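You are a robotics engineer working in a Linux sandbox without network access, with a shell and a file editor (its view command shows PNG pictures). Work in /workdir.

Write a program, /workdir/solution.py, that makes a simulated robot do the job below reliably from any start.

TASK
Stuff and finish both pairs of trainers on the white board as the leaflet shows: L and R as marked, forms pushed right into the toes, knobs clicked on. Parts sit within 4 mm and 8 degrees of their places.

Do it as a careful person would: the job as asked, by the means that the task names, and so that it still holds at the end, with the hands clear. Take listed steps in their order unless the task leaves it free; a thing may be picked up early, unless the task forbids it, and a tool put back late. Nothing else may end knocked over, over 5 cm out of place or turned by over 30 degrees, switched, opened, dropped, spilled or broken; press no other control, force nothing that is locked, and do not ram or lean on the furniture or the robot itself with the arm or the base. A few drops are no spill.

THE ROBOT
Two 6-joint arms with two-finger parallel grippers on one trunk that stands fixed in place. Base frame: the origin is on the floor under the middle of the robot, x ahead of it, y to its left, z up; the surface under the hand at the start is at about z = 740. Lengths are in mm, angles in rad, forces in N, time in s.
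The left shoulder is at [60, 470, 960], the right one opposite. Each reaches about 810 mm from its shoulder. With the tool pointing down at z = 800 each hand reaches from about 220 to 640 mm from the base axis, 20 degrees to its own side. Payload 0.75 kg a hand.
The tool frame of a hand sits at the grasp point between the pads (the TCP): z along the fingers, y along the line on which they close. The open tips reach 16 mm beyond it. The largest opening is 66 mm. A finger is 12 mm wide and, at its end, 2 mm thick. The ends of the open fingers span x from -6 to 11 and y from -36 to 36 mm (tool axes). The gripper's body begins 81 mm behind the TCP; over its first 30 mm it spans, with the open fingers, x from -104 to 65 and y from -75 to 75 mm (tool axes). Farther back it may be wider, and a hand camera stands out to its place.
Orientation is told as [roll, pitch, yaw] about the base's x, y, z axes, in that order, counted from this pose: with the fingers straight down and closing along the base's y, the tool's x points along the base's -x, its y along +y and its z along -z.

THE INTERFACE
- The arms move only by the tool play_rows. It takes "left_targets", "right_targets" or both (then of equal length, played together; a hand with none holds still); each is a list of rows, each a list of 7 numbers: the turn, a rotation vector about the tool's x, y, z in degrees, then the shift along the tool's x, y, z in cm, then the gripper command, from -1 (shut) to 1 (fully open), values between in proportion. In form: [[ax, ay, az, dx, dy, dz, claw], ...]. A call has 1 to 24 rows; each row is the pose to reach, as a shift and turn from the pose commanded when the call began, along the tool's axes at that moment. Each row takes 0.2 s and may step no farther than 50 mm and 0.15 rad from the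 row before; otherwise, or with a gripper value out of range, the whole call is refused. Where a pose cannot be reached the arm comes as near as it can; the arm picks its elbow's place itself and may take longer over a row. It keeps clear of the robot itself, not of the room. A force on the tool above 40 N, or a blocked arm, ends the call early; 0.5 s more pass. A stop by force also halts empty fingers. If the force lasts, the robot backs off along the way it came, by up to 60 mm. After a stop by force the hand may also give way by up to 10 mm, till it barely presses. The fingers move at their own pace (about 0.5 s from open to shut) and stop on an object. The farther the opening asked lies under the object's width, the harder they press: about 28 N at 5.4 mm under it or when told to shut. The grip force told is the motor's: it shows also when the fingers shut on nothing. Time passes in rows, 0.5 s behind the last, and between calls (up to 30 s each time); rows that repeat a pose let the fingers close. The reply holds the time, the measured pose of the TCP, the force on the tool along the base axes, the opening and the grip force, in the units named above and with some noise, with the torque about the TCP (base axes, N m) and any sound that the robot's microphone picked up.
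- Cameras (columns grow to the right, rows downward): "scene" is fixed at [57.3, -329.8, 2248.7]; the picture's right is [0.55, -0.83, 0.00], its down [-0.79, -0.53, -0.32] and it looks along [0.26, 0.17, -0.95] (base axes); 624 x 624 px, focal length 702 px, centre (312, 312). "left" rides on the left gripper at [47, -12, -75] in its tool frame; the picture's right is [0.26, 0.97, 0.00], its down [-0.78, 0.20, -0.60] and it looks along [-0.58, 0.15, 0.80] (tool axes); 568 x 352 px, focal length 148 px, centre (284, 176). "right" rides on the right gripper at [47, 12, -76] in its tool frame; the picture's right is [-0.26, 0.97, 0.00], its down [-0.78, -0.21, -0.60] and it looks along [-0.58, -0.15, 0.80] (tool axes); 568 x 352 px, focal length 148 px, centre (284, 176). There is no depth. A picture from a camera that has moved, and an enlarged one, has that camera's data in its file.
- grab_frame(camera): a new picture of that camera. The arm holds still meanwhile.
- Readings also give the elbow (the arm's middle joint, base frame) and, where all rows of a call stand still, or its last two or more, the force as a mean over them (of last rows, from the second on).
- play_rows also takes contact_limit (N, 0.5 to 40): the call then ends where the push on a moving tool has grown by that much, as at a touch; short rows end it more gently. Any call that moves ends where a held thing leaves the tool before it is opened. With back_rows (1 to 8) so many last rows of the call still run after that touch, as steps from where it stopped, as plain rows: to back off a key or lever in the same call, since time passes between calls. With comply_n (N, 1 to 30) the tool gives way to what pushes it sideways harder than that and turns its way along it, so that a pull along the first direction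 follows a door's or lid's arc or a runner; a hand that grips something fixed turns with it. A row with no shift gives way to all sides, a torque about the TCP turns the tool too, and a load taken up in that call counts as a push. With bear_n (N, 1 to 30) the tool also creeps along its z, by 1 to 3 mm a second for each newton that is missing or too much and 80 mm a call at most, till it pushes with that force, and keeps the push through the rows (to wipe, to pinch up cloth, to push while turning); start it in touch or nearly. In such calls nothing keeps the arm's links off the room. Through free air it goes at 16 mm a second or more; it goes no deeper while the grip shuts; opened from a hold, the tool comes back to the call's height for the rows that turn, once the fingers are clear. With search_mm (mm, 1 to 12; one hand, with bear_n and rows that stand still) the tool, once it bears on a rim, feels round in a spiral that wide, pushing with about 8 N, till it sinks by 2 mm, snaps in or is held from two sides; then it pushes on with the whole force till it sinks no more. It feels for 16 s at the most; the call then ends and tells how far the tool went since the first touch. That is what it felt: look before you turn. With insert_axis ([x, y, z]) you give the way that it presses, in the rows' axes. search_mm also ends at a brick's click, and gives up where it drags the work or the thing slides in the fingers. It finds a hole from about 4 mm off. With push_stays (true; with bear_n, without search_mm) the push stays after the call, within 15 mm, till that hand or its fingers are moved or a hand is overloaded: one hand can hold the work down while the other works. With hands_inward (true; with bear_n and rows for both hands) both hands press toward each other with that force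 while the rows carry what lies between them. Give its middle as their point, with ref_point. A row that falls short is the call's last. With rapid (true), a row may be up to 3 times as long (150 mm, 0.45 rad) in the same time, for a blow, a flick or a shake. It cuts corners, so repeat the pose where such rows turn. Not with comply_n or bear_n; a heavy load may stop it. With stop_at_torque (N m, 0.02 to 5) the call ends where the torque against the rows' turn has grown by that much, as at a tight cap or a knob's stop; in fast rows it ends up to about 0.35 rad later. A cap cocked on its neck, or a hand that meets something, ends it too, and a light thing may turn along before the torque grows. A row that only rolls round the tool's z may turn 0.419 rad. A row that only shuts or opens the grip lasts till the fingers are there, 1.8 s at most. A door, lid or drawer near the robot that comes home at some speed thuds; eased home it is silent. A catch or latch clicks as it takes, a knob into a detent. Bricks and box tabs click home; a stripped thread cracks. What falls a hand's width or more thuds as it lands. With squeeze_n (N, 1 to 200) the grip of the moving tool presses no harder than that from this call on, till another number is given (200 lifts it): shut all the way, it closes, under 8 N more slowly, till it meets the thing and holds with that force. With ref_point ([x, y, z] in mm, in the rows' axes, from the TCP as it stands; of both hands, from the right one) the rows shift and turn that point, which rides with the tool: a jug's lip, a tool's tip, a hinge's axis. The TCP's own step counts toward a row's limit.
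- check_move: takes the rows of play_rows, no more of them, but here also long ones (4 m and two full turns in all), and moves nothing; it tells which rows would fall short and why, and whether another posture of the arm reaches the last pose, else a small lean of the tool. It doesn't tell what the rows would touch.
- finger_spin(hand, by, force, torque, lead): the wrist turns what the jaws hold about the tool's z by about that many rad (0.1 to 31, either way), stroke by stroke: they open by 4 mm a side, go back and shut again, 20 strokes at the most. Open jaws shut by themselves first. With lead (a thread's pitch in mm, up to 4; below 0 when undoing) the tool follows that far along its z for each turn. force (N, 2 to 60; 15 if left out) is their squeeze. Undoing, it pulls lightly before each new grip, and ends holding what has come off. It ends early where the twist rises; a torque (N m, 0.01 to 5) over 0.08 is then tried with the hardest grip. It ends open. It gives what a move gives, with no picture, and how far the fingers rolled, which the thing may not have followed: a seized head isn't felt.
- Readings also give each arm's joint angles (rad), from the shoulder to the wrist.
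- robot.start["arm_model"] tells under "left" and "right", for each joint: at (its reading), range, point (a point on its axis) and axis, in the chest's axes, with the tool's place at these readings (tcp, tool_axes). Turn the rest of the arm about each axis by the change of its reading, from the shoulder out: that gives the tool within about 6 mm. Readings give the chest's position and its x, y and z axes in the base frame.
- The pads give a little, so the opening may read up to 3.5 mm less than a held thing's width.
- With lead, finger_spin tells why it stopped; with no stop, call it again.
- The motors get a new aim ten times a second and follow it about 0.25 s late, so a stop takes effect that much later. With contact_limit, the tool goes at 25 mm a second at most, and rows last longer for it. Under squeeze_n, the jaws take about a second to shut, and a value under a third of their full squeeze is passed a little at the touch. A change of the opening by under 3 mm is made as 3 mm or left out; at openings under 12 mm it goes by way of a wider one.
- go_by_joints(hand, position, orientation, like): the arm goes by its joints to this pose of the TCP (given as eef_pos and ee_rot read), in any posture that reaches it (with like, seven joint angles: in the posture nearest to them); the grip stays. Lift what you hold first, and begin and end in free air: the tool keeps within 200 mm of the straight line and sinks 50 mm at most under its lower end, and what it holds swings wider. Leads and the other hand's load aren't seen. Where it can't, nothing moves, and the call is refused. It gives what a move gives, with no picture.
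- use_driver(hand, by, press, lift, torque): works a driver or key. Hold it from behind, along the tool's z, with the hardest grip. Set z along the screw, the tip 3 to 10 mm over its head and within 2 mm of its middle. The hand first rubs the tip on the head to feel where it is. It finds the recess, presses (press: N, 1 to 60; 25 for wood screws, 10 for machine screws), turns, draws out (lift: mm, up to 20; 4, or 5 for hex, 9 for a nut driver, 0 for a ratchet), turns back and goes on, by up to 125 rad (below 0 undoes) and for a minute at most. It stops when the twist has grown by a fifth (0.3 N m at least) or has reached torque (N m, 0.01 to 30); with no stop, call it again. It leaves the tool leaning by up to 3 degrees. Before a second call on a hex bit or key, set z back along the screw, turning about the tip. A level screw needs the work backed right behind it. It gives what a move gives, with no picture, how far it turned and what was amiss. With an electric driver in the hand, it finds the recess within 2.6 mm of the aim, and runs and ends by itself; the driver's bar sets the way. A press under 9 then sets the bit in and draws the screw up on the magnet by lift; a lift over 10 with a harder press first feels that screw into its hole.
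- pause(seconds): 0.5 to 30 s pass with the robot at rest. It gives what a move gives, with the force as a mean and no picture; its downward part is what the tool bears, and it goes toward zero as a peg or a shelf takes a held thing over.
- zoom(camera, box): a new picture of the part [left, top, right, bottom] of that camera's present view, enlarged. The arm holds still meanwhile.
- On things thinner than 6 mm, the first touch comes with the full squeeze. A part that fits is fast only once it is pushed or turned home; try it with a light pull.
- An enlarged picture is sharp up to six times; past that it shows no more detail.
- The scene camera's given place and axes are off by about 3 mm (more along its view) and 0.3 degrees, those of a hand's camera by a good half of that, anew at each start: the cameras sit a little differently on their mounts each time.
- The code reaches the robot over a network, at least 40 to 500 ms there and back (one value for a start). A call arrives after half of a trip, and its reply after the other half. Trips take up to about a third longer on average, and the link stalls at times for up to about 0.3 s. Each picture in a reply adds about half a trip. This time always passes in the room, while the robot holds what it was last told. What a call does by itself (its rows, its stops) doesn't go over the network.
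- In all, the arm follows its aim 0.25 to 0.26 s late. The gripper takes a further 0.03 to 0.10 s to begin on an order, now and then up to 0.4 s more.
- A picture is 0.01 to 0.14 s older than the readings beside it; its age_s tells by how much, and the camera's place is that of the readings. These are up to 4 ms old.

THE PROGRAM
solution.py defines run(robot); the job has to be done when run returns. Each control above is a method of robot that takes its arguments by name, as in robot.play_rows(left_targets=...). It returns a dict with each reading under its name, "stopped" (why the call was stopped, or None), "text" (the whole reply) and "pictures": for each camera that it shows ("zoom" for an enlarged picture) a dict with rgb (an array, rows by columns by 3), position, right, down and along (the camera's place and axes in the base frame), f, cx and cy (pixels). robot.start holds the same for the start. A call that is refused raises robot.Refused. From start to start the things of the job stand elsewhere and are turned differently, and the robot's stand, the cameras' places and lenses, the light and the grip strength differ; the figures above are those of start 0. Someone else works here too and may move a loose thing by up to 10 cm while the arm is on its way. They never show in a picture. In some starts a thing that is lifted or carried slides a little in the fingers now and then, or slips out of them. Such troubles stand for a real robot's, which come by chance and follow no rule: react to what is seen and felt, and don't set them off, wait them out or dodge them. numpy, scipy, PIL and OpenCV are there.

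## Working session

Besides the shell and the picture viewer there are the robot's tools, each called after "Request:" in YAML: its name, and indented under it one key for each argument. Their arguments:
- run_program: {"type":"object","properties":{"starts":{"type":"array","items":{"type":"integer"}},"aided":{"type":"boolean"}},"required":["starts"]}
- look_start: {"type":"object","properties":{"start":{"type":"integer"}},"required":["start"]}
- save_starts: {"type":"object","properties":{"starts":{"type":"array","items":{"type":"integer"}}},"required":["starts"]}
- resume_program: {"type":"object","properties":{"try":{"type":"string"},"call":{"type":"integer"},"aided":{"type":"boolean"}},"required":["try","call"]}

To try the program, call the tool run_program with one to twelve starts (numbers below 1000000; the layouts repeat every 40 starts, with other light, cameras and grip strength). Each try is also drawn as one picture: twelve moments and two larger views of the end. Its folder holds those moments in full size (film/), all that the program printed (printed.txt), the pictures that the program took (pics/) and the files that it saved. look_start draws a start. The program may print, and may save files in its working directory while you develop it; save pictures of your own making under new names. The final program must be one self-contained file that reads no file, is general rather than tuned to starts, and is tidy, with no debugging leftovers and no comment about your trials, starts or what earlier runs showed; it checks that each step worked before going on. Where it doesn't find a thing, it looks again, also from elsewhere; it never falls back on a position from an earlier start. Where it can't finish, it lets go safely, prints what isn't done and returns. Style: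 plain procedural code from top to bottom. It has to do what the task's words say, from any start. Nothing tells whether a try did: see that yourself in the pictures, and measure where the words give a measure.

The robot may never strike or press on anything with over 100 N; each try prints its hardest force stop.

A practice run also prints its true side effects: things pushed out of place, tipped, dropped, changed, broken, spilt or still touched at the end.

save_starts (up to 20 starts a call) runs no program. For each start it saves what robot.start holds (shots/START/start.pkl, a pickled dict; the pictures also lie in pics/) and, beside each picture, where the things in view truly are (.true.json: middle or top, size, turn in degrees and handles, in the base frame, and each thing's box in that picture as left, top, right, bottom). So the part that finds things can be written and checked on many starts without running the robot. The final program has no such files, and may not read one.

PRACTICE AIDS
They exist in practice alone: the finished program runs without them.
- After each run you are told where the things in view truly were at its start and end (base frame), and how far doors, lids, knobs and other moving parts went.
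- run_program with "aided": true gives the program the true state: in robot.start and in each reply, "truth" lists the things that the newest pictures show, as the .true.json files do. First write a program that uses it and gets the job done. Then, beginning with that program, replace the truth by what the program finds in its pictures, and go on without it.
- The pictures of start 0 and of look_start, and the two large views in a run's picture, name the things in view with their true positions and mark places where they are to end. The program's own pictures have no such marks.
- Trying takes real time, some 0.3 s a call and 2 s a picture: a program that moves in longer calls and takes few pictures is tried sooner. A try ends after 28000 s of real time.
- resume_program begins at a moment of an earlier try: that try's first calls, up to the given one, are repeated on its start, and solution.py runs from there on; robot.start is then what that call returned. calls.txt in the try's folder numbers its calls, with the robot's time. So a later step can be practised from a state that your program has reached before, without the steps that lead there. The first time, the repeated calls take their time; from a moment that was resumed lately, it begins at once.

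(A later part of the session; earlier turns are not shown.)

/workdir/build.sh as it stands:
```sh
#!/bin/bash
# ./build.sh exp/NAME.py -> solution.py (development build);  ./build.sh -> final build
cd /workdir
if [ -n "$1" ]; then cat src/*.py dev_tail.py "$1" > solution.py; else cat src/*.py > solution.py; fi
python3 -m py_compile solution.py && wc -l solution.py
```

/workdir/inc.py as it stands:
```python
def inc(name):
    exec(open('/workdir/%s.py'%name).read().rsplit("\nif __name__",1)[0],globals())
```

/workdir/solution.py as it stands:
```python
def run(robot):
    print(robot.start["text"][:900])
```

```bash
cd /workdir; cat src/5_room.py src/6_plan.py
```

```text
# ---------------------------------------------------------------- keeping clear
# The room is a map of heights. Widened by each radius, it tells how far a point is from everything.

CELL, MAP_CORNER, MAP_SHAPE = 2.5, np.array([-100.0, -900.0]), (440, 720)
RADII = np.array([0, 2.5, 5, 7.5, 10, 15, 20], np.float32)
SLOT, SLOT_TOP, PEG_TOP = 119.0, 31.0, 36.0
PEGS = {"black": (-110.0, 100.0), "orange": (-110.0, -100.0)}


def shell(low, high, step=10.0):
    points = block(low, high, step)
    return points[((points == low) | (points == high)).any(1)]


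def hand_shape(hand, opening):
    """Points on the fingers, their rail, the two cameras and the wrist, in the tool frame."""
    fingers = [(x, side * (opening / 2 + y), 16 - s) for s in range(0, 90, 6) for side in (-1, 1)
               for x in np.linspace(max(-3 - 0.47 * s, -28), min(7 + 0.38 * s, 33), 2 + s // 12)
               for y in (0, min(2 + 0.45 * s, 32))]
    y = 12 * SIDE[hand]
    return np.vstack([fingers, shell((-25, -80, -99), (28, 80, -73)), shell((-112, -25, -138), (-55, 25, -95)),
                      shell((38, y - 12, -95), (65, y + 12, -70)), shell((-35, -35, -220), (22, 35, -99), 14)])


def bare_room():
    """The heights of the table, the board, the leaflet, the benches beside and the robot's stand."""
    cells = MAP_CORNER + CELL * grid(*map(np.arange, MAP_SHAPE))
    x, y = (apply(inv(S.board), np.c_[cells, np.zeros(len(cells))])[:, :2]).T
    from_base = np.hypot(cells[:, 0] - 60, abs(cells[:, 1]) - 470)
    layers = [BOARD_TOP * ((abs(x) < 129) & (abs(y) < 203)), SLOT_TOP * ((abs(x - SLOT) < 8) & (abs(y) < 31)),
              PEG_TOP * (np.hypot(x - PEGS["black"][0], abs(y) - PEGS["black"][1]) < 5),
              np.clip(2.1 * (x - 135), 0, 290) * (abs(y) < 320), 100 * (abs(y) > 680), 600 * (x > 400),
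              (PLATE[1] - TABLE) * (cells[:, 0] < PLATE[0]), 120 * (from_base < 110), 230 * (from_base < 70)]
    return TABLE + np.max(layers, axis=0).reshape(MAP_SHAPE).astype(np.float32)


def cells_of(points):
    i = np.clip(((points[..., :2] - MAP_CORNER) / CELL + 0.5).astype(int), 0, np.array(MAP_SHAPE) - 1)
    return i[..., 0], i[..., 1]


def room_without(*left_out, floor=0.0):
    """The widened height maps with all things but some, and nothing lower than floor over the table."""
    heights = np.maximum(S.room, np.float32(TABLE + floor))
    for thing in S.things:
        if all(thing is not other for other in left_out):
            points = solid_of(thing)
            np.maximum.at(heights, cells_of(points), points[:, 2].astype(np.float32))
    discs = [cv2.getStructuringElement(cv2.MORPH_ELLIPSE, (int(2 * r / CELL) + 1,) * 2) for r in RADII]
    return np.stack([cv2.dilate(heights, disc) for disc in discs], -1)


def clearance(room, poses, points, lift=0.0):
    """How far the points stay from everything at each pose, up to the largest radius."""
    placed = apply_each(poses, points).astype(np.float32)
    over = (placed[..., 2] + np.float32(lift))[..., None] - room[cells_of(placed)]
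    return np.minimum(over, RADII).max(-1).min(-1)


def hand_clearance(room, hand, poses, opening):
    """The hand's clearance; the fingertips may come right down to what they reach for."""
    points = hand_shape(hand, opening)
    return clearance(room, poses, points, np.clip(0.2 * (points[:, 2] + 24), 0, 8))


# ---------------------------------------------------------------- routes through free air

def raised_path(hand, start, end, rise, turn):
    """Up by rise, across and down. With a turn the hand keeps its tilt, else the wrist's joints turn evenly."""
    u = np.linspace(-0.25, 1.25, 73)
    t, up = np.clip(u, 0, 1), np.clip(3 - 4 * abs(u - 0.5), 0, 1)
    even = start + t[:, None] * (end - start)
    poses = forward(hand, even)
    w = wrist(hand, poses)
    longest = max(norm(w).max(), 590)
    w[:, 2] += rise * up
    w *= np.minimum(1, longest / norm(w))[:, None]
    R = poses[:, :3, :3]
    if turn is not None:
        R = rz(turn * t) @ R[0]
        R = Rotation.from_rotvec(t[:, None] * rotvec(poses[-1] @ pose(R[-1].T))).as_matrix() @ R
    path = inverse(hand, pose(R, shoulder(hand) + w + HAND * R[..., 2]))
    return path if turn is not None else np.c_[path[:, :3], even[:, 3:]]


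def route(hand, start, end, room, opening, cargo=None, level=False):
    """The lowest clear way between two postures as rows of joint angles, slower near things; or None."""
    turns = [None]
    if level:
        short = heading(forward(hand, end) @ inv(forward(hand, start)))
        turns = [short, short - 2 * np.pi * np.sign(short)]
    for rise in (0, 25, 55, 90, 130, 190):
        for turn in turns:
            path = raised_path(hand, start, end, rise, turn)
            if not allowed(path).all() and allowed(start) or abs(np.diff(path, axis=0)).max() > 0.45:
                continue
            poses = true_tool(hand, path)
            gaps = hand_clearance(room, hand, poses, opening)
            if cargo is not None:
                gaps = np.minimum(gaps, clearance(room, poses, cargo))
            if gaps[12:-12].min() < 10 or gaps[:12].min() < min(gaps[0], 10) - 3 or gaps[-12:].min() < min(gaps[-1], 10) - 3:
                continue
            pace = np.max([apart(poses[1:], poses[:-1]) / np.clip(2.2 * gaps[1:], 16, 44),
                           norm(rotvec(inv(poses[:-1]) @ poses[1:])) / 0.13, abs(np.diff(path, axis=0)).max(1) / 0.25], 0)
            along = np.r_[0, np.cumsum(pace + 1e-6)]
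            return resample(path, along, np.linspace(0, along[-1], int(along[-1]) + 2)[1:])
    return None


# ---------------------------------------------------------------- grips
# A grip is the hand's pose in the frame of the thing.

HOVER = 55.0


def pinch(x, z, toward, lean):
    """Fingers closing level about an upright axis at x, with their lowest corner at height z."""
    s = np.sin(lean)
    return flat(x, 0, toward, z) @ shift(10 * s, 0, 5 * abs(s)) @ tool((0, 0, 0), 0.0, lean) @ inv(TIP)


def grip_set(poses, costs, widths, opening, parting=None, finishing=None):
    """Grips with their costs, the widths that the fingers may read, and their opening before and after.

    Only the first few (finishing) can bring the thing to its goal.
    """
    return SimpleNamespace(poses=poses, costs=costs, widths=widths, opening=opening, parting=parting or opening,
                           finishing=finishing or len(poses))


def grips_of(thing):
    if thing.kind == "form":
        lean, roll = grid((40, 47, 54), (0, 180)).T
        from_behind = tool((6.5, 0, 8), 0.0, lean * DEG, roll * DEG) @ inv(TIP)
        upright = pinch(4, 4, *grid((0, 180), (0, 20)).T * DEG)
        costs = np.r_[(lean - 40) / 14 + roll / 180, np.full(len(upright), 0.2)]
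        return grip_set(np.r_[from_behind, upright], costs, (49, 59), 66, finishing=len(from_behind))
    if thing.kind == "card":
        face, lean, skew = grid((0, 180), (25, 35, 44, 50, 55, 60), (0, -4, 4, -8, 8, -13, 13, -18, 18)).T * DEG
        poses = pose(rz(face) @ ry(-lean) @ rx(skew) @ DOWN, (0, 0, 70)) @ shift(-2, 0, 25 * abs(np.sin(skew)) - 12)
        return grip_set(poses, (lean - 0.7) ** 2 + 15 * skew ** 2, (43, 52), 66)
    toward, lean = grid(np.arange(0, 360, 15), (-35, -20, 0, 12, 24, 30, 35, 40, 46, 54)).T * DEG
    costs = 2 * (lean - 0.2) ** 2
    if thing.kind == "ring":
        return grip_set(pinch(0, 8, toward, lean), costs, (22.5, 28.5), 35, 30)
    if thing.kind == "knob":
        return grip_set(pinch(0, 1.5, toward, lean), costs, (22.5, 28.5), 35)
    if thing.knob:
        return grip_set(pinch(POST[0], KNOB_ON + 1.5, toward, lean), costs, (22.5, 28.5), 35)
    return grip_set(pinch(POST[0], 68, toward, lean), costs, (16, 22.5), 33)


# ---------------------------------------------------------------- places
# A place is the path of a thing's poses from free air to where it is let go, and what using it costs.

def place(path, cost=0.0):
    return SimpleNamespace(path=np.array(path), cost=cost)


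def from_over(T, cost=0.0, height=HOVER):
    return place([shift(z=height) @ T, T], cost)


def bay_pose(bay):
    return S.board @ flat(3.3, BAY_Y[bay], 0.0, BAY_FLOOR)


def form_places(shoe):
    """Nose down into the collar, then forward under the tongue; rolled if the arm needs that to reach."""
    x, z, pitch = np.array([(-68, 125, 45), (-68, 92, 45), (-58, 78, 45), (-45, 72, 40), (-35, 70, 35), (-15, 70, 35)]).T
    return [place(shoe.pose @ shift(x, -14 * roll, z + 12 * abs(roll)) @ pose(rx(roll) @ ry(pitch * DEG)), 8 * abs(roll))
            for roll in np.array([0, -7, 7]) * DEG]


def knob_places(shoe):
    return [from_over(shoe.pose @ flat(POST[0], 0, yaw, KNOB_ON), height=30) for yaw in np.arange(24) * np.pi / 12]


def ring_places(colour):
    """Down the peg, or only part of the way where the hand has no room."""
    return [from_over(S.board @ flat(*PEGS[colour], yaw, z), (z - 18) / 10, 54 - z)
            for z, yaw in grid((18, 26, 31), np.arange(24) * np.pi / 12)]


def card_places():
    """Into the slot; where the arm falls short of that, tipped so that one corner goes in first."""
    places = []
    for face, side, tip, back in grid((0, 180), (-1, 1), (0, 7, 13, 18, 21, 24, 27), (0, 2, 3.5)):
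        depth = 6 if tip or back else 12
        turn = rz(side * back * DEG * (tip > 10)) @ rx(side * tip * DEG) @ ry(-back * DEG)
        T = S.board @ shift(SLOT, -24.5 * side, SLOT_TOP - depth) @ pose(turn) @ shift(y=25 * side - 0.5 * side * (tip == 0))
        places.append(from_over(T @ pose(rz(face * DEG)), (tip / 13) ** 3 + 0.4 * back, depth + 14))
    return places


def resting_places(thing, room, goal):
    """Free places where a thing can be set down to be taken anew, none of them its goal."""
    if thing.kind == "card":
        return []
    turns = np.arange(0, 360, 30) if thing.kind in ("shoe", "form") else [0]
    spots = [(*spot, 0) for spot in grid((-203, -185, -167, -130, -90, -45, 10, 65, 120), np.arange(-550, 551, 50), turns)]
    if thing.kind == "shoe":
        spots += list(grid([3.3], BAY_Y, (0, 180), [BAY_FLOOR]))
        spots += list(grid((-35, 0, 35), BAY_Y, (60, 90, 120, -60, -90, -120), [BOARD_TOP]))
    x, y, yaw, z = np.array(spots).T
    on_board = flat(x, y, yaw * DEG, z)
    poses, points = S.board @ on_board, SOLID[thing.kind][::11]
    footprint = apply_each(on_board, points)
    free = room[cells_of(apply_each(poses, points))][..., 4].max(1) < TABLE + 1 + BOARD_TOP * (z > 0)
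    free &= (footprint[..., 0].min(1) > -232) & (abs(footprint[..., 1]).max(1) < 590)
    free &= (apart(poses, goal) > 20) | (abs(wrap(heading(poses) - heading(goal))) > 0.5)
    return [from_over(T, apart(T, thing.pose) / 600 + 0.5 * (T[2, 3] > TABLE + 12)) for T in poses[free]]


# ---------------------------------------------------------------- planning

REGRIP = 3.0


def strain(hand, paths):
    """What it costs an arm to follow paths (along the first axis): more near its limits, endless beyond them."""
    q = joints_for(hand, paths)
    slack = np.minimum(q - LOW - [0, 0, 0.06, 0, 0.08, 0], HIGH - q - [0.04, 0.008, 0.04, 0.04, 0.04, 0.04]).min(0)
    cost = np.sum([1, 3, 3, 1, 2, 1] * np.clip(1 - slack / [0.1, 0.16, 0.4, 0.2, 0.25, 0.2], 0, 1) ** 2, -1)
    return np.where((slack > 0).all(-1) & (np.ptp(q, axis=0) < 1.2).all(-1), cost, np.inf)


def crowding(gap):
    return np.where(gap < -0.1, np.inf, np.clip(10 - gap, 0, 10) ** 2 / 20 + 8 * (gap < 2.4))


def cheapest_legs(costs, ends):
    """The cheapest way from place 0 to a place with a finite end cost, as its cost and up to four (from, to, hold)."""
    to_go, steps = ends, []
    for _ in range(4):
        onward = costs + to_go[:, None]
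        through = costs + onward.min(0) + REGRIP
        hold, better = through.argmin(1), through.min(1) < to_go
        steps.append((better, hold, onward.argmin(0)[hold]))
        to_go = np.minimum(to_go, through.min(1))
    legs, here = [], 0
    for better, hold, to in steps[::-1]:
        if better[here]:
            legs.append((here, to[here], hold[here]))
            here = to[here]
    return to_go[0], legs


def plan(thing, goals, host=None):
    """The first leg of the best way to get a thing to one of its goals, or None.

    A hold is a hand with a grip. The host is the thing that it goes into, which the fingers may come close to.
    """
    grips, room = grips_of(thing), room_without(thing)
    inner_room = room if host is None else room_without(thing, host)
    hands = np.repeat(list(SIDE), len(grips.costs))
    held, cargo = np.tile(grips.poses, (2, 1, 1)), SOLID[thing.kind][::7]
    places, costs, checked = [], [], set()

    def add(more):
        for spot in more:
            paths = spot.path[:, None] @ grips.poses
            places.append(spot)
            costs.append(np.concatenate([strain(hand, paths) + (grips.costs + spot.cost) / 2 for hand in SIDE]))

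    def check(i):
        checked.add(i)
        around, opening = (inner_room, grips.parting) if 0 < i <= len(goals) else (room, grips.opening)
        for hand in SIDE:
            k = np.flatnonzero(np.isfinite(costs[i]) & (hands == hand))
            gaps = hand_clearance(around, hand, places[i].path[1:, None] @ held[k], opening)
            costs[i][k] += crowding(gaps.min(0))

    def way(a, b, k):
        ends = [joints_for(hands[k], places[i].path[0] @ held[k]) for i in (a, b)]
        return route(hands[k], *ends, room, grips.widths[1], apply(inv(held[k]), cargo), thing.kind == "shoe")

    def best():
        for _ in range(300):
            ends = np.array([spot.cost / 2 if 0 < i <= len(goals) else np.inf for i, spot in enumerate(places)])
            cost, legs = cheapest_legs(np.array(costs), ends)
            fresh = {i for leg in legs for i in leg[:2]} - checked
            for i in fresh:
                check(i)
            if not fresh:
                blocked = [leg for leg in legs if way(*leg) is None]
                if not blocked:
                    return cost, legs
                costs[blocked[0][1]][blocked[0][2]] = np.inf
        return np.inf, []

    add([from_over(thing.pose), *goals])
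    for cost in costs[1:]:
        cost.reshape(2, -1)[:, grips.finishing:] = np.inf
    cost, legs = best()
    if cost > 2 * REGRIP:
        add(resting_places(thing, room, goals[0].path[-1]))
        cost, legs = best()
    if not legs:
        return None
    _, to, k = legs[0]
    return SimpleNamespace(thing=thing, cost=cost, hand=str(hands[k]), grip=held[k], grips=grips, path=places[to].path,
                           origin=thing.pose, last=len(legs) == 1, legs=[(str(hands[k]), k % len(grips.costs), places[b].path[-1]) for a, b, k in legs])


# Paths of the shut fingertips in a shoe: x, y toward the little toe, z and forward lean in degrees.
# A stroke presses on the form and drags it. The push goes in behind it and lifts the tongue as it follows;
# off the middle, it steers the nose away from the big toe's corner.
STROKES = [((-55, 0, 125, lean), (-62, 0, 58, lean), (-62, 0, 41, lean), (-31, 0, 45, lean), (-35, 0, 64, lean + 5),
            (-58, -3, 40, lean), (-50, -3, 36, lean + 3), (-27, -3, 36, 20)) for lean in (10, 1)]
PUSH = ((-44, 0, 90, 20), (-44, 0, 60, 20), (-44, -1, 41, 20), (-27, -3, 39, 20), (-30, 0, 39, 20), (-30, 0, 25, 18),
        (-21.5, 0, 24, 22), (-18, -1, 28, 26), (-14, -3, 33, 30), (-10.5, -3, 38, 34), (-7.5, -2, 42, 37),
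        (-11, 0, 44, 37), (-6.5, 0, 42.5, 38), (-11, 0, 44, 37), (-35, 0, 48, 22))
FORM_HOME, FORM_AHEAD = 46.0, 52.5


def finger_path(side, steps, aside, yaw):
    """The hand's poses in a shoe for a path of the fingertips, leaning aside and turned about the collar."""
    x, y, z, lean = np.array(steps, float).T
    turned = shift(x - 12, y if side == "L" else -y, 56) @ pose(rz(yaw) @ rx(aside)) @ shift(12, 0, (z - 56) / np.cos(aside))
    return turned @ tool((0, 0, 0), 0.0, lean * DEG, np.pi) @ inv(TIP)


def plan_fingers(shoe, choices):
    """The cost, the hand and its poses in the shoe that best follow one of the paths."""
    ways = grid(range(len(choices)), np.arange(-24, 25, 6) * DEG, np.arange(-21, 22, 7) * DEG)
    paths = np.stack([finger_path(shoe.side, choices[int(i)], aside, yaw) for i, aside, yaw in ways], 1)
    room, found = room_without(shoe), []
    for hand in SIDE:
        costs = strain(hand, shoe.pose @ paths) + ways[:, 0] + 20 * ways[:, 1] ** 2 + 15 * ways[:, 2] ** 2
        k = np.flatnonzero(np.isfinite(costs))
        costs[k] += crowding(hand_clearance(room, hand, shoe.pose @ paths[:, k], 0).min(0))
        found.append((costs.min(), hand, paths[:, costs.argmin()], ways[costs.argmin()] / [1, DEG, DEG]))
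    return min(found, key=lambda f: f[0])


def stuffing_cost(shoe, T):
    """What it would cost the arms to stuff a shoe that stood at pose T; endless if the fingers must lean far aside."""
    now, shoe.pose = shoe.pose, T
    fingers = plan_fingers(shoe, STROKES)[0] + plan_fingers(shoe, [PUSH])[0]
    legs = [plan(form, form_places(shoe), shoe) for form in known("form") if fingers < 4]
    shoe.pose = now
    return fingers + min([leg.cost for leg in legs if leg is not None], default=np.inf)


def work_places(shoe):
    """Free places beside the board, the toe against its edge, for a shoe that cannot be stuffed in its bay."""
    x, side = grid((-60, -20, 20, 60), (-1, 1)).T
    poses, body = S.board @ flat(x, 313 * side, -side * np.pi / 2, 0), SOLID["shoe"][::11]
    free = room_without(shoe)[cells_of(apply_each(poses, body[body[:, 0] < 95]))][..., 4].max(1) < TABLE + 1
    return [from_over(T, stuffing_cost(shoe, T)) for T in poses[free]]
```

```bash
cd /workdir; cat src/7_go.py
```

```text
# ---------------------------------------------------------------- going about

def park_angles(hand):
    return inverse(hand, tool([130, -720 * SIDE[hand], 1020], -1.3 * SIDE[hand]))


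def travel(hand, end):
    """Go to a posture by a clear route. An empty hand keeps above all that might lie on the table."""
    arm, leg = S.arm[hand], S.arm[hand].leg
    if leg is None:
        path = route(hand, arm.q, end, room_without(floor=100), 66)
    else:
        path = route(hand, arm.q, end, room_without(leg.thing), leg.grips.widths[1],
                     apply(inv(leg.grip), SOLID[leg.thing.kind][::7]), leg.thing.kind == "shoe")
    if path is None:
        raise Trouble("the %s hand has no clear way" % hand)
    follow(hand, path)
    if arm.lost:
        jump(hand, end)


def park(*hands):
    for hand in hands:
        if abs(S.arm[hand].q - park_angles(hand)).max() > 0.1:
            travel(hand, park_angles(hand))


def reach(hand, T, opening=None):
    """Bring a hand to a pose in free air, with the other one out of the way. The fingers widen only there."""
    arm = S.arm[hand]
    park(*SIDE.keys() - {hand})
    if opening is not None:
        arm.claw = min(arm.claw, opening / 33 - 1)
    travel(hand, joints_for(hand, T))
    if opening is not None and arm.claw < opening / 33 - 1:
        set_claw(hand, opening)


def calibrate(hand):
    """Learn the arm's errors by looking at the empty board from several postures."""
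    arm, middle = S.arm[hand], apply(S.board, [-30, -40 * SIDE[hand], TOP])
    way, room = bearing(hand, middle), room_without(floor=100)
    for aside, lean, roll in np.array([(0, 35, 0), (55, 35, -10), (0, 12, 70), (-55, 35, 10), (-35, 45, -50), (30, 45, 70),
                                       (0, 15, -30), (-30, 25, 0), (30, 25, 0), (0, 20, 30), (-70, 25, 0), (70, 25, 0)]) * DEG:
        T = tool(middle, way + aside, lean, roll) @ shift(z=-165 / np.cos(lean) ** 0.7)
        T = shift(*-max(norm(wrist(hand, T)) - 580, 0) * np.array([np.cos(way), np.sin(way), 0])) @ T
        if len(arm.sightings) < 7 and np.isfinite(strain(hand, T[None])) and hand_clearance(room, hand, T, 66) >= 15:
            reach(hand, T)
            view = look(hand, box_corners(S.board, (-130, -205, 0), (130, 205, 20)))
            sight_board(hand, view, (0.14, 0.07, 0.04, 0.03, 0)[min(len(arm.sightings), 4)])
    if len(arm.sightings) < 4:
        raise Trouble("the %s camera does not find the board" % hand)


# ---------------------------------------------------------------- keeping track of things

def all_found():
    return not any(lacking(kind) for kind in ("shoe", "form", "knob", "ring", "card"))


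def lose(thing):
    """Give up the known place of a loose thing, and of the stand that it is in."""
    for stand in known("stand"):
        if thing.kind == "card" and apart(stand.pose, thing.pose) < 12:
            forget(stand)
    if not thing.knob:
        forget(thing)
    S.missed_at = thing.pose[:3, 3]


def go_to_look(poses, costs=0.0):
    """Bring the open hand that gets there best to one of the poses. Gives that hand, or None."""
    room = room_without(floor=100)
    costs = costs + np.array([strain(hand, poses[None]) + crowding(hand_clearance(room, hand, poses, 66) - 5) for hand in SIDE])
    if not np.isfinite(costs.min()):
        return None
    side, k = np.unravel_index(costs.argmin(), costs.shape)
    reach(list(SIDE)[side], poses[k], 66)
    return list(SIDE)[side]


def look_from_above(spot):
    """A view of the table around a spot, or None."""
    hand = go_to_look(flat(*spot[:2], np.arange(24) * np.pi / 12) @ tool((-130, 0, 230), 0.0, -10 * DEG))
    return hand and look(hand, box_corners(flat(*spot[:2]), (-120, -120, 0), (120, 120, 40)))


def survey():
    """Find what is lacking: in the scene camera's view, then from above where that view is hidden or it was missed."""
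    park(*SIDE)
    view = look_over_table()
    for thing in [t for t in S.things if t.kind != "stand" and not t.placed]:
        fit = refine([view], thing, thing.pose)
        if fit.shown > 30 and fit.share < 0.35:
            lose(thing)
    find_loose(view)
    spots = apply(S.board, grid((-170, -30, 90), np.arange(-520, 521, 130), [0]))
    seen = [in_view(view, *pixels(view, spot + block((-60, -60, 5), (60, 60, 5), 15))).mean() for spot in spots]
    far = 0.003 * spots[:, 0] if S.missed_at is None else 0.01 * norm(spots - S.missed_at)
    for spot in spots[np.argsort(seen + far)]:
        view = None if all_found() else look_from_above(spot)
        if view is not None:
            find_loose(view)


def sight(hand, thing, radius=7):
    """Measure a thing anew with the hand's camera. Tells whether it was there."""
    region = box_corners(thing.pose, (-10, -25, 55), (85, 25, 75)) if thing.kind == "shoe" else solid_of(thing)
    view = look(hand, np.vstack([region + 15, region - 15]))
    leg = S.arm[hand].leg
    if leg is not None:
        hide(view, apply(where(hand) @ inv(leg.grip), SOLID[leg.thing.kind] * 1.05))
    return locate(view, thing, radius) or locate(view, thing, 18)


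def confirm(hand, thing):
    if not sight(hand, thing):
        lose(thing)
        raise Trouble("the %s is not where it was" % name_of(thing))


# ---------------------------------------------------------------- picking up and setting down

def go_over(leg):
    """Hover over the thing and check where it is."""
    reach(leg.hand, shift(z=HOVER) @ leg.thing.pose @ leg.grip, leg.grips.opening)
    confirm(leg.hand, leg.thing)


def check_hold(leg):
    if not leg.grips.widths[0] < S.arm[leg.hand].width < leg.grips.widths[1]:
        raise Trouble("the %s is not held" % name_of(leg.thing))


def come_down(hand, T):
    glide(hand, shift(z=12) @ T)
    settle(hand, shift(z=12) @ T)
    glide(hand, T, step=5)


def take(leg, lift=HOVER):
    """Grip the thing that the hand hovers over and lift it."""
    hand, thing, arm = leg.hand, leg.thing, S.arm[leg.hand]
    T = thing.pose @ leg.grip
    come_down(hand, T)
    settle(hand, T, 1.5, 2)
    miss = (inv(T) @ where(hand))[:3, 3]
    if norm(miss) > 5:
        raise Trouble("something keeps the hand from the %s" % name_of(thing))
    leg.grip, leg.origin, arm.leg = leg.grip @ shift(miss[0], 0, miss[2]), thing.pose, leg
    set_claw(hand, 0)
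    check_hold(leg)
    arm.load = float(thing.kind == "shoe")
    glide(hand, shift(z=min(lift, 20)) @ T, step=6)
    glide(hand, shift(z=lift) @ T)
    check_hold(leg)


def fetch(leg):
    """Pick the thing up and carry it to the start of its path."""
    take(leg)
    reach(leg.hand, leg.path[0] @ leg.grip)
    check_hold(leg)


def let_go(leg, T, away):
    """Open the fingers on the thing at pose T and withdraw to where it would have the pose away."""
    arm = S.arm[leg.hand]
    set_claw(leg.hand, leg.grips.parting)
    leg.thing.pose, arm.leg, arm.load = T, None, 0.0
    glide(leg.hand, away @ leg.grip, step=9)


def set_down(leg, T):
    come_down(leg.hand, T @ leg.grip)
    S.arm[leg.hand].load = 0.0
    settle(leg.hand, T @ leg.grip, 1.0)
    check_hold(leg)
    let_go(leg, T, shift(z=HOVER) @ T)


def advance(leg):
    """Do one leg. Tells whether the thing now hangs over its goal."""
    if leg is None:
        raise Trouble("no grip and no way are free")
    go_over(leg)
    fetch(leg)
    if not leg.last:
        set_down(leg, leg.path[-1])
    return leg.last


def shift_to(thing, places):
    """Do one leg toward one of the places on the table. Tells whether the thing has been set down there."""
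    leg = plan(thing, places) if places else None
    if advance(leg):
        set_down(leg, leg.path[-1])
        confirm(leg.hand, thing)
    return leg.last


def seek(leg, entry, end):
    """Lower the held thing from before an opening into it, trying around where it snags. Gives the hand's pose there."""
    hand, angle = leg.hand, np.arange(19) * 2.4
    for aside in shift(*(1.5 * np.sqrt(np.arange(19)) * [np.cos(angle), np.sin(angle)])):
        glide(hand, aside @ entry @ leg.grip, step=8)
        settle(hand, aside @ entry @ leg.grip, 0.9)
        T = aside @ end @ leg.grip
        glide(hand, shift(z=-1.5) @ T, step=3)
        check_hold(leg)
        if where(hand)[2, 3] < T[2, 3] + 3:
            return T
    raise Trouble("the %s does not go in" % name_of(leg.thing))


def recover():
    """Put back what is held, clear the hands and look again."""
    for hand, arm in S.arm.items():
        leg = arm.leg
        if leg is not None:
            try:
                check_hold(leg)
                reach(hand, shift(z=HOVER) @ leg.origin @ leg.grip)
                set_down(leg, leg.origin)
            except Trouble:
                arm.leg, arm.load = None, 0.0
                lose(leg.thing)
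                set_claw(hand, leg.grips.opening)
    survey()
```

```bash
cd /workdir; cat src/8_job.py; cat exp/job.py dev_tail.py
```

```text
# ---------------------------------------------------------------- the steps
# Each of them does one round of work and tells whether the step is done.

PAIRS = (("black", "L"), ("black", "R"), ("orange", "L"), ("orange", "R"))


def the(kind, *which):
    if not known(kind, *which):
        raise Trouble("the %s is not to be seen" % " ".join([*which, kind]))
    return known(kind, *which)[0]


def shoe_of(bay):
    return the("shoe", *PAIRS[bay])


def is_near(T, goal, distance, angle):
    return norm((T - goal)[:2, 3]) < distance and abs(wrap(heading(T) - heading(goal))) < angle


def in_the_way(thing, T):
    """The loose things that take up room which the thing needs at pose T."""
    needed = set(zip(*cells_of(apply(T, SOLID[thing.kind]))))
    return [other for other in S.things if other is not thing and not other.placed and other.kind not in ("card", "stand")
            and len(needed.intersection(zip(*cells_of(solid_of(other))))) > 8]


def seat_shoe(bay):
    """Bring a shoe to its bay, look at it there and set it right."""
    shoe, goal = shoe_of(bay), bay_pose(bay)
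    for other in in_the_way(shoe, goal):
        spots = resting_places(other, room_without(other), other.pose)
        shift_to(other, [spot for spot in spots if spot.path[-1][2, 3] == TABLE])
        return False
    leg = plan(shoe, [from_over(goal)])
    if leg is None:
        raise Trouble("no way is free for the %s" % name_of(shoe))
    go_over(leg)
    shoe.placed = is_near(shoe.pose, goal, 2.0, 2.5 * DEG) and sits_level(shoe.pose)
    if shoe.placed:
        return True
    if is_near(shoe.pose, goal, 10, 6 * DEG):
        take(leg, 12)
        set_down(leg, goal)
    else:
        fetch(leg)
        set_down(leg, leg.path[-1])
    return False


def pass_ahead():
    """Move the orange left shoe to its own side now, if the black pair would bar its way."""
    shoe, second, goal = shoe_of(2), shoe_of(1), bay_pose(2)
    now, second.pose = second.pose, bay_pose(1)
    later = plan(shoe, [from_over(goal)])
    second.pose, y = now, (inv(S.board) @ shoe.pose)[1, 3]
    if y < -230 or y > 230 and later is not None and later.cost < 11:
        return True
    spots = [spot for spot in resting_places(shoe, room_without(shoe), goal)
             if is_near(spot.path[-1], S.board @ shift(y=-350), 130, 35 * DEG)]
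    return not spots or plan(shoe, spots) is None or shift_to(shoe, spots)


def leg_for(kind, places, bay):
    """The next leg for a form or knob for a bay, shared out so that the later bays are served well too."""
    the(kind)
    shoes = [shoe_of(i) for i in range(bay, 4)]
    legs = [[plan(thing, places(shoe), shoe) for thing in known(kind)] for shoe in shoes]
    costs = np.array([[40 if leg is None else leg.cost for leg in row] for row in legs], float)
    costs[0] = 1.2 * costs[0] - 1000
    return legs[0][linear_sum_assignment(costs)[1][0]]


def bring_near(bay):
    """Stand the shoe beside the board if it cannot be stuffed in its bay."""
    shoe, _ = shoe_of(bay), the("form")
    if shoe.placed and np.isfinite(stuffing_cost(shoe, shoe.pose)):
        return True
    shoe.placed, spots = False, work_places(shoe)
    return (shift_to(shoe, spots) and sits_level(shoe.pose)
            and any(is_near(shoe.pose, spot.path[-1], 8, 8 * DEG) for spot in spots))


def put_form(bay):
    """Slip a form into the shoe, round end first."""
    shoe, leg = shoe_of(bay), leg_for("form", form_places, bay)
    if not advance(leg):
        return False
    path = leg.path @ leg.grip
    settle(leg.hand, path[0])
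    glide(leg.hand, *path[1:], step=5)
    if apart(where(leg.hand), path[-1]) > 8:
        glide(leg.hand, *path[-2::-1], step=6)
        raise Trouble("the form jams in the %s" % name_of(shoe))
    check_hold(leg)
    forget(leg.thing)
    S.stuffed.add(bay)
    let_go(leg, leg.path[-1], leg.path[0])
    return True


def fingers_into(shoe, choices):
    """Bring shut fingers over the collar; gives the hand and its path in the shoe."""
    cost, hand, path, way = plan_fingers(shoe, choices)
    if not np.isfinite(cost):
        raise Trouble("no hand gets into the %s" % name_of(shoe))
    reach(hand, shoe.pose @ path[0], 0)
    confirm(hand, shoe)
    return hand, path


def fingertip(shoe, T):
    return (inv(shoe.pose) @ T @ TIP)[:3, 3]


def drag_form(bay):
    """Stroke the form forward until the fingers drop in behind it, and push it under the tongue."""
    shoe = shoe_of(bay)
    hand, (outside, over, down, ahead, up, *push) = fingers_into(shoe, STROKES)
    aside = -4 * np.sin(2 * (bearing(hand, shoe.pose[:3, 3]) - heading(shoe.pose)))
    for _ in range(16):
        glide(hand, shoe.pose @ over, step=9)
        glide(hand, shoe.pose @ down, step=4)
        start = fingertip(shoe, where(hand))
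        if start[2] < 46:
            glide(hand, *shoe.pose @ push, step=4)
            glide(hand, shoe.pose @ up, shoe.pose @ outside, step=8)
            return True
        glide(hand, shoe.pose @ shift(y=aside) @ ahead, step=16)
        aside -= np.clip(0.7 * (fingertip(shoe, where(hand)) - start)[1], -2, 2)
        glide(hand, shoe.pose @ up, step=8)
        sight(hand, shoe)
    glide(hand, shoe.pose @ outside)
    raise Trouble("the form does not move in the %s" % name_of(shoe))


def steer(hand, shoe, path):
    """Follow poses in a shoe one by one, working off what the fingers drift aside."""
    aside = 0.0
    for T in path:
        glide(hand, shoe.pose @ shift(y=aside) @ T, step=3)
        aside = np.clip(aside + 0.7 * ((T @ TIP)[1, 3] - fingertip(shoe, where(hand))[1]), -2.5, 2.5)


def look_into(shoe):
    """How deep the form is seen to lie from behind, or None."""
    turn, lean = grid((0, -12, 12), (15, 28)).T * DEG
    hand = go_to_look(shoe.pose @ pose(rz(turn)) @ tool((-60, 0, 120), 0.0, lean), 3 * abs(turn))
    if hand is None or not sight(hand, shoe):
        return None
    return form_depth(look(hand, box_corners(shoe.pose, (-25, -22, 15), (0, 22, 50))), shoe)


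def push_form(bay):
    """Push the form right into the toe, and check how deep it got by the fingers and by sight."""
    shoe = shoe_of(bay)
    hand, path = fingers_into(shoe, [PUSH])
    glide(hand, *shoe.pose @ path[1:3], step=6)
    if fingertip(shoe, where(hand))[2] > 47:
        glide(hand, shoe.pose @ path[0])
        drag_form(bay)
        return False
    glide(hand, shoe.pose @ path[3], step=4)
    sight(hand, shoe)
    glide(hand, *shoe.pose @ path[4:6], step=3)
    if fingertip(shoe, where(hand))[2] < 33:
        path[12] = shift(shoe.deeper) @ path[12]
        steer(hand, shoe, path[6:13])
    deepest = where(hand)
    glide(hand, *shoe.pose @ path[[13, 14, 0]], step=6)
    confirm(hand, shoe)
    felt, seen = fingertip(shoe, deepest)[0] + FORM_AHEAD, look_into(shoe)
    short = FORM_HOME - (felt if seen is None else seen)
    shoe.deeper = np.clip(shoe.deeper + min(short, 2.5), 0, 6)
    return short < 2


def click_knob(bay):
    """Set a knob on the shoe's post and press until it is heard to snap."""
    shoe, leg = shoe_of(bay), leg_for("knob", knob_places, bay)
    if not advance(leg):
        return False
    end = inv(shoe.pose) @ leg.path[-1]
    sight(leg.hand, shoe, 4)
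    end = shoe.pose @ end
    S.snapped = False
    T = seek(leg, shift(z=14) @ end, shift(z=1) @ end)
    for beyond in (22, 30, 38, 46):
        if not S.snapped:
            glide(leg.hand, shift(z=-beyond) @ T, step=4)
    glide(leg.hand, shift(z=1) @ where(leg.hand))
    if not S.snapped:
        glide(leg.hand, leg.path[0] @ leg.grip, step=6)
        raise Trouble("the knob does not click on the %s" % name_of(shoe))
    forget(leg.thing)
    shoe.knob = True
    let_go(leg, end, shift(z=HOVER) @ end)
    return True


def slide_in(thing, places, rim, rest):
    """Bring the ring or the card over its peg or slot, lower it past the rim, let go and look at it."""
    leg = plan(thing, places)
    if not advance(leg):
        return False
    end = leg.path[-1]
    lowest = apply(end, SOLID[thing.kind])[:, 2].min()
    seek(leg, shift(z=TABLE + rim + 4 - lowest) @ end, end)
    rest = rest @ pose(rz(np.pi * (abs(heading(inv(rest) @ end)) > np.pi / 2)))
    let_go(leg, rest, leg.path[0])
    confirm(leg.hand, thing)
    thing.placed = is_near(thing.pose, rest, 4, 8 * DEG)
    return thing.placed


def hang_ring(colour):
    return slide_in(the("ring", colour), ring_places(colour), PEG_TOP, S.board @ shift(*PEGS[colour], BOARD_TOP))


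def slot_card():
    return slide_in(the("card"), card_places(), SLOT_TOP, S.board @ shift(SLOT, 0, BOARD_TOP))


def review(bay):
    """Check from above that a shoe has stayed in its place, and set it right if not."""
    shoe = shoe_of(bay)
    park(*SIDE)
    seen = locate(look("scene", solid_of(shoe)), shoe, 7)
    return seen and is_near(shoe.pose, bay_pose(bay), 2.8, 4 * DEG) or seat_shoe(bay)


def get_ready():
    for hand in SIDE:
        jump(hand, park_angles(hand))
    if not find_board():
        raise Trouble("the board is not to be seen")
    S.room = bare_room()
    for hand in SIDE:
        calibrate(hand)
    survey()
    return True


def list_steps():
    """The job in the leaflet's order: what is to be done, the step and its arguments."""
    names = ["the %s %s trainer" % pair for pair in PAIRS]
    steps = [("finding the board and the parts", get_ready)]
    for bay, name in enumerate(names):
        steps += [("making way", pass_ahead)] * (bay == 1) + [(name + " in its bay", seat_shoe, bay)]
    for bay, name in enumerate(names):
        steps += [("a form in the toe of " + name, step, bay)
                  for step in (bring_near, put_form, drag_form, push_form, seat_shoe)]
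    for bay, name in enumerate(names):
        steps += [("a knob on " + name, step, bay) for step in (click_knob, seat_shoe)]
    steps += [("the %s ring on its peg" % colour, hang_ring, colour) for colour in PEGS]
    steps += [("the card in its slot", slot_card)]
    return steps + [("a last look at " + name, review, bay) for bay, name in enumerate(names)]


def persist(step, *arguments):
    """Repeat a step until it is done, starting afresh after trouble. Tells whether it got done."""
    troubles, muddled = 0, False
    for _ in range(14):
        try:
            if muddled:
                recover()
            muddled = False
            if step(*arguments):
                return True
        except (Trouble, S.robot.Refused) as trouble:
            print("Trouble:", trouble)
            troubles, muddled = troubles + 1, True
            if troubles > 4:
                break
    return False


def run(robot):
    start_arms(robot)
    start_cameras()
    S.things, S.stuffed, S.missed_at, steps = [], set(), None, list_steps()
    while steps and persist(*steps[0][1:]):
        steps.pop(0)
    park(*SIDE)
    print("Not done: " + "; ".join(dict.fromkeys(step[0] for step in steps)) if steps else "All done.")
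# full job with logging; RESUME = (run, checkpoint) continues from a checkpoint
def nearest_truth(kind, p):
    name = {'shoe': 'trainer'}.get(kind, kind)
    ts = truths(name) if S.robot.truth else []
    return min(ts, key=lambda t: norm(np.array(t['centre']) - p)) if ts else None
MID = dict(shoe=47, form=16, knob=5.75, ring=7, card=37.5, stand=9)
def vs_truth(kind, T):
    p = apply(T, [0, 0, MID[kind]]); t = nearest_truth(kind, p)
    if t is None: return ''
    c = np.array(t['centre']) + OFF
    yaw = wrap(heading(T) - (t['yaw'] + 90) * DEG) / DEG
    if kind == 'card': yaw = (yaw + 90) % 180 - 90
    return 'truth-me %s' % np.round(c - p, 1) + (' yaw %.1f' % -yaw if kind in ('shoe', 'form', 'card') else '') + ' tilt %d/%d' % (t['tilt'], np.arccos(min(1, T[2, 2])) / DEG)
def rel(T):
    D = inv(S.board) @ T
    return '(%.1f %.1f %.1f @%.1f)' % (*D[:3, 3], heading(D) / DEG)
OFF = np.zeros(3)
def wrapped(name, after=None, before=None):
    f = globals()[name]
    def g(*a, **k):
        if before: before(*a)
        out = f(*a, **k)
        if after: after(out, *a)
        return out
    g.__name__ = name
    globals()[name] = g
LAST = {}; MOVES = open('moves.pkl', 'wb')
def in_shoe(shoe):
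    if not S.robot.truth: return ''
    s = nearest_truth('shoe', shoe.pose[:3, 3] + [0, 0, 47]); f = nearest_truth('form', apply(shoe.pose, [10, 0, 35]))
    if s is None: return ''
    out = 'shoe %s tilt %d' % (rel(shift(*OFF) @ true_pose(s)), s['tilt'])
    if f is not None:
        c = apply(inv(true_pose(s)), f['centre'])
        if norm(c) < 120 and abs(c[1]) < 40: c[1] += {'L': -0.7, 'R': 0.7}[shoe.side]; out += ' form %s yaw %.0f tilt %d' % (np.round(c, 1), wrap((f['yaw'] - s['yaw']) * DEG) / DEG, f['tilt'])
    return out
def peek(hand, tag):
    if AIDED: keep(look(hand, box_corners(where(hand), (-50, -55, -10), (50, 55, 60))), tag)
def set_off():
    global OFF
    d = [apply(t.pose, [0, 0, MID[t.kind]]) - nearest_truth(t.kind, t.pose[:3, 3])['centre'] for t in S.things if t.kind in ('knob', 'ring', 'form')] if S.robot.truth else []
    if d and not hasattr(S, 'off'): S.off = np.r_[np.median(d, 0)[:2], 0]
    OFF = getattr(S, 'off', OFF)
def instrument():
    wrapped('fingers_into', lambda o, *a: LAST.update(hand=o[0]))
    wrapped('fingertip', lambda p, hand, shoe: LAST.setdefault('tips', []).append('%.0f,%.0f,%.0f' % tuple(p)))
    wrapped('push_form', lambda o, b: log('  pushed', o, ' '.join(LAST.pop('tips', []))))
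    wrapped('look', lambda v, *a: LAST.update(view=v))
    wrapped('align', lambda f, *a: LAST.update(al=f))
    def after_depth(d, v, shoe):
        v.thing = pickle.loads(pickle.dumps(shoe)); keep(v, 'arch'); log('  RESULT seen', d and round(d, 1), '%d/%d' % (LAST['al'].met, LAST['al'].shown), in_shoe(shoe))
    wrapped('form_depth', after_depth)
    wrapped('look_over_table', lambda v: keep(v, 'table'))
    wrapped('refine', lambda f, *a: LAST.update(fit=f))
    wrapped('calibrate', lambda o, h: log('cal', h, len(S.arm[h].sightings), np.round([norm((true_tool(h, q) @ true_seat(h))[:3, 3] - seen[:3, 3]) for q, seen, w in S.arm[h].sightings], 1)))
    def after_survey(o):
        if AIDED: look('scene'); set_off()
        log('survey', all_found(), rel(np.eye(4)), ' '.join(name_of(t).replace(' ', '_') + rel(t.pose) for t in S.things) if not all_found() else '', 'off', OFF)
    wrapped('survey', after_survey)
    wrapped('look_from_above', lambda v, spot: (log('lookout', spot, v is not None), v is not None and keep(v, 'lookout')))
    def after_sight(ok, hand, thing, *a):
        v, f = LAST['view'], LAST['fit']; v.thing = pickle.loads(pickle.dumps(thing)); v.before = LAST['pose']; v.board = S.board; keep(v, 'sight_' + thing.kind)
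        log('  sight', name_of(thing), ok, '%d/%d' % (f.met, f.shown), rel(thing.pose), 'moved %s' % np.round((thing.pose - LAST['pose'])[:2, 3], 1), vs_truth(thing.kind, thing.pose))
    wrapped('sight', after_sight, lambda hand, thing, *a: LAST.update(pose=thing.pose))
    wrapped('go_over', before=lambda leg: log(' leg', name_of(leg.thing), 'cost %.1f' % leg.cost, [(h[0], int(k), rel(T)) for h, k, T in leg.legs]))
    def held(leg, tag):
        peek(leg.hand, tag); log('  ' + tag, 'width', S.arm[leg.hand].width, 'q', S.arm[leg.hand].q, vs_truth(leg.thing.kind, where(leg.hand) @ inv(leg.grip)) if AIDED else '')
    wrapped('fetch', lambda o, leg: held(leg, 'held'))
    wrapped('seek', lambda T, leg, a, b: (log('  seek aside', np.round((T - b @ leg.grip)[:2, 3], 1), 'lag %.1f' % (where(leg.hand) - T)[2, 3]), held(leg, 'in')))
    wrapped('let_go', before=lambda leg, T, away: log('  let go', diff(where(leg.hand), T @ leg.grip), S.arm[leg.hand].width))
    wrapped('drag_form', lambda o, b: log('  dragged', ' '.join(LAST.pop('tips', [])), in_shoe(shoe_of(b))))
    wrapped('plan_fingers', lambda o, *a: log('  fingers', '%.1f' % o[0], o[1], o[3]))
    def after_tip(p, hand, shoe):
        peek(hand, 'tip'); log('  tip', np.round(p, 1), in_shoe(shoe))
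    wrapped('come_down', lambda o, hand, T: LAST.update(down=T))
    wrapped('take', before=lambda leg, *a: LAST.update(leg=leg))
    def rec_before(hand, path, *a): LAST['mv'] = dict(hand=hand, q0=S.arm[hand].q.copy(), aim0=S.arm[hand].aim.copy(), path=np.array(path), load=S.arm[hand].load, who=[f.name for f in traceback.extract_stack()[-8:-2] if f.name != 'g'], call=S.robot.n, clock=S.robot.clock)
    def rec_after(o, hand, path, *a): pickle.dump(dict(LAST['mv'], q=S.arm[hand].q, aim=S.arm[hand].aim), MOVES); MOVES.flush()
    wrapped('follow', rec_after, rec_before)
    wrapped('recover', before=lambda: log('RECOVER', *[h + ' ' + diff(where(h), LAST['down']) for h in SIDE if 'down' in LAST and apart(where(h), LAST['down']) < 40]))
    global print
    print = lambda *a: (log(*a), _print(*a))
def experiment(robot):
    global AIDED
    AIDED = bool(robot.start.get('truth')) or RESUME is not None and FORCE_AIDED
    if RESUME:
        restore(robot, '/workdir/runs/%s/ck_%02d.pkl' % RESUME); first = RESUME[1]; set_off(); S.missed_at = getattr(S, 'missed_at', None)
        for t in S.things: t.deeper = getattr(t, 'deeper', 0.0)
    else:
        start_arms(Counter(robot)); start_cameras(); S.things = []; S.stuffed = set(); S.missed_at = None; first = 0
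    instrument()
    if 'trial' in globals(): return trial()
    steps = list_steps()
    for i in range(first, min(len(steps), STOP)):
        if i > first: checkpoint('%02d' % i)
        log('STEP', i, steps[i][1].__name__, steps[i][2:], 'cpu %.0f' % time.process_time())
        ok = persist(*steps[i][1:])
        if AIDED and steps[i][1].__name__ in ('put_form', 'click_knob'):
            keep(look('scene', box_corners(bay_pose(steps[i][2]), (-120, -60, 0), (120, 60, 90))), 'after'); log('  AFTER', in_shoe(shoe_of(steps[i][2])))
        if not ok:
            print('FAILED at', i, steps[i][0]); break
    park(*SIDE)
    keep(look('scene', box_corners(S.board, (-150, -220, 0), (150, 220, 90))), 'end')
    if AIDED:
        for t in known('shoe'): log('END', name_of(t), in_shoe(t))
        for t in S.robot.truth:
            if t['name'].split()[-1] in ('knob', 'ring', 'card'): log('END', t['name'], rel(shift(*OFF) @ true_pose(t)), t['tilt'])

def state(hand, shoe):
    F = np.round(S.robot.last.get(hand + '_ft_force', 0))
    peek(hand, 'tip'); t1 = S.robot.truth
    s = shift(*OFF) @ true_pose(nearest_truth('shoe', shoe.pose[:3, 3] + [0, 0, 47]))
    tg = [t for t in t1 if 'tongue' in t['name'] and norm(np.array(t['centre']) - apply(s, [2, 0, 65])) < 40]
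    return 'F %s tip %s true %s tongue %s %s' % (F, np.round(fingertip(hand, shoe), 1), np.round((inv(s) @ where(hand) @ TIP)[:3, 3], 1), [x for k, x in tg[0].items() if k in TONGUE_KEYS] if tg else '?', in_shoe(shoe))
TONGUE_KEYS = ('now',)


# ================================================================ DEV ONLY
import pickle, time, traceback, os, glob
np.set_printoptions(precision=2, suppress=True, linewidth=180)
_LOG = open('log.txt', 'w'); _print = print
def log(*a):
    _print('[%d]' % getattr(S.robot, 'n', 0), *a, file=_LOG); _LOG.flush()
def show(T):
    return '(%.1f %.1f %.1f | %s)' % (*T[:3, 3], np.round(Rotation.from_matrix(T[:3, :3]).as_euler('xyz', degrees=True), 1))
def diff(A, B):
    return 'dp %s dr %s' % (np.round(A[:3, 3] - B[:3, 3], 1), np.round(rotvec(A @ inv(B)) / DEG, 1))
class Counter:
    def __init__(self, robot, n=0):
        self.r, self.n, self.start, self.Refused, self.truth, self.clock = robot, n, robot.start, robot.Refused, robot.start.get('truth'), 0
        self.last = robot.start
    def __getattr__(self, name):
        f = getattr(self.r, name)
        def call(**k):
            self.n += 1
            out = f(**k)
            if out.get('truth'): self.truth = out['truth']
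            self.clock = out.get('clock', self.clock); self.last = out if 'left_ft_force' in out else self.last
            return out
        return call
def checkpoint(name):
    d = {k: v for k, v in vars(S).items() if k not in ('robot', 'whole')}; d['whole'] = {n: SimpleNamespace(**{**vars(v), 'rgb': None, 'channels': None, 'free': None}) for n, v in S.whole.items()}
    pickle.dump((S.robot.n, d), open('ck_%s.pkl' % name, 'wb'))
    log('CHECKPOINT', name, 'call', S.robot.n, 'clock', S.robot.clock)
def restore(robot, path):
    n, d = pickle.load(open(path, 'rb'))
    vars(S).update(d); S.robot = Counter(robot, n)
    for a in S.arm.values(): a.load = getattr(a, 'load', 0)
KEPT = []
def keep(view, tag=''):
    v = {k: x for k, x in vars(view).items() if k not in ('channels', 'rgb', 'blurred')}
    v['rgb'] = np.clip(view.rgb, 0, 255).astype(np.uint8); v['tag'] = tag; v['call'] = S.robot.n; v['truth'] = S.robot.truth
    pickle.dump(v, open('v%04d_%s.pkl' % (S.robot.n, tag), 'wb'))
    return view
def true_pose(t):
    return flat(*t['centre'][:2], (t['yaw'] + 90) * DEG, t['foot_top_z'][0])
def truths(name):
    return [t for t in S.robot.truth if t['name'].endswith(name)]
def run(robot):
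    try:
        experiment(robot)
    except BaseException:
        _print(traceback.format_exc(), file=_LOG); _LOG.flush()
        _print(traceback.format_exc()[-300:])
```

```bash
cd /workdir; ./build.sh; cp -r src bak/src_4; ls runs | tail -15; cat t60.py
```

```text
1833 solution.py
057_start16
057_start17
057_start18
057_start2
057_start3
057_start5
057_start6
058_start16
058_start18
058_start47
058_start48
058_start5
058_start6
059_start5
060_start6
exec(open("/workdir/inc.py").read()); inc("t59")
lean, skew = grid(np.arange(30,76,2), np.arange(-24,25,3)).T * DEG
for s,hand in ((16,'left'),(14,'left'),(3,'right')):
  finish(s); S.things=[t for t in S.things if t.kind=='shoe']; room=room_without(); side=SIDE[hand]; print(s,S.board[:2,3])
  for gz,over in ((70,4),(73,3)):
    G = pose(ry(-lean) @ rx(skew) @ DOWN, (0, 0, gz)) @ shift(-2, 0, 25 * abs(np.sin(skew)) - 16+over)
    for depth,back in ((-8,3),(0,3),(5,3),(5,8),(5,14),(10,6),(14,5)):
        for tip in range(0,35):
            T=shift(y=side*max(0,(depth-2)*np.tan(tip*DEG)-2))@cpose(side,tip,back,depth,0)@G; c=strain(hand,T[None]); gap=hand_clearance(room,hand,T,56)
            ok=np.isfinite(c)&(gap>1)
            if ok.any():
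                k=np.where(ok,c,99).argmin(); P=hand_shape(hand,56); g=[clearance(room,T[k],p[None]) for p in P]
                print('  ',gz,'depth',depth,'back',back,'tip',tip,'lean %.0f skew %.0f gap %.1f'%(lean[k]/DEG,skew[k]/DEG,gap[k]),P[np.argmin(g)].round(),joints_for(hand,T[k])[[1,4]]); break
```

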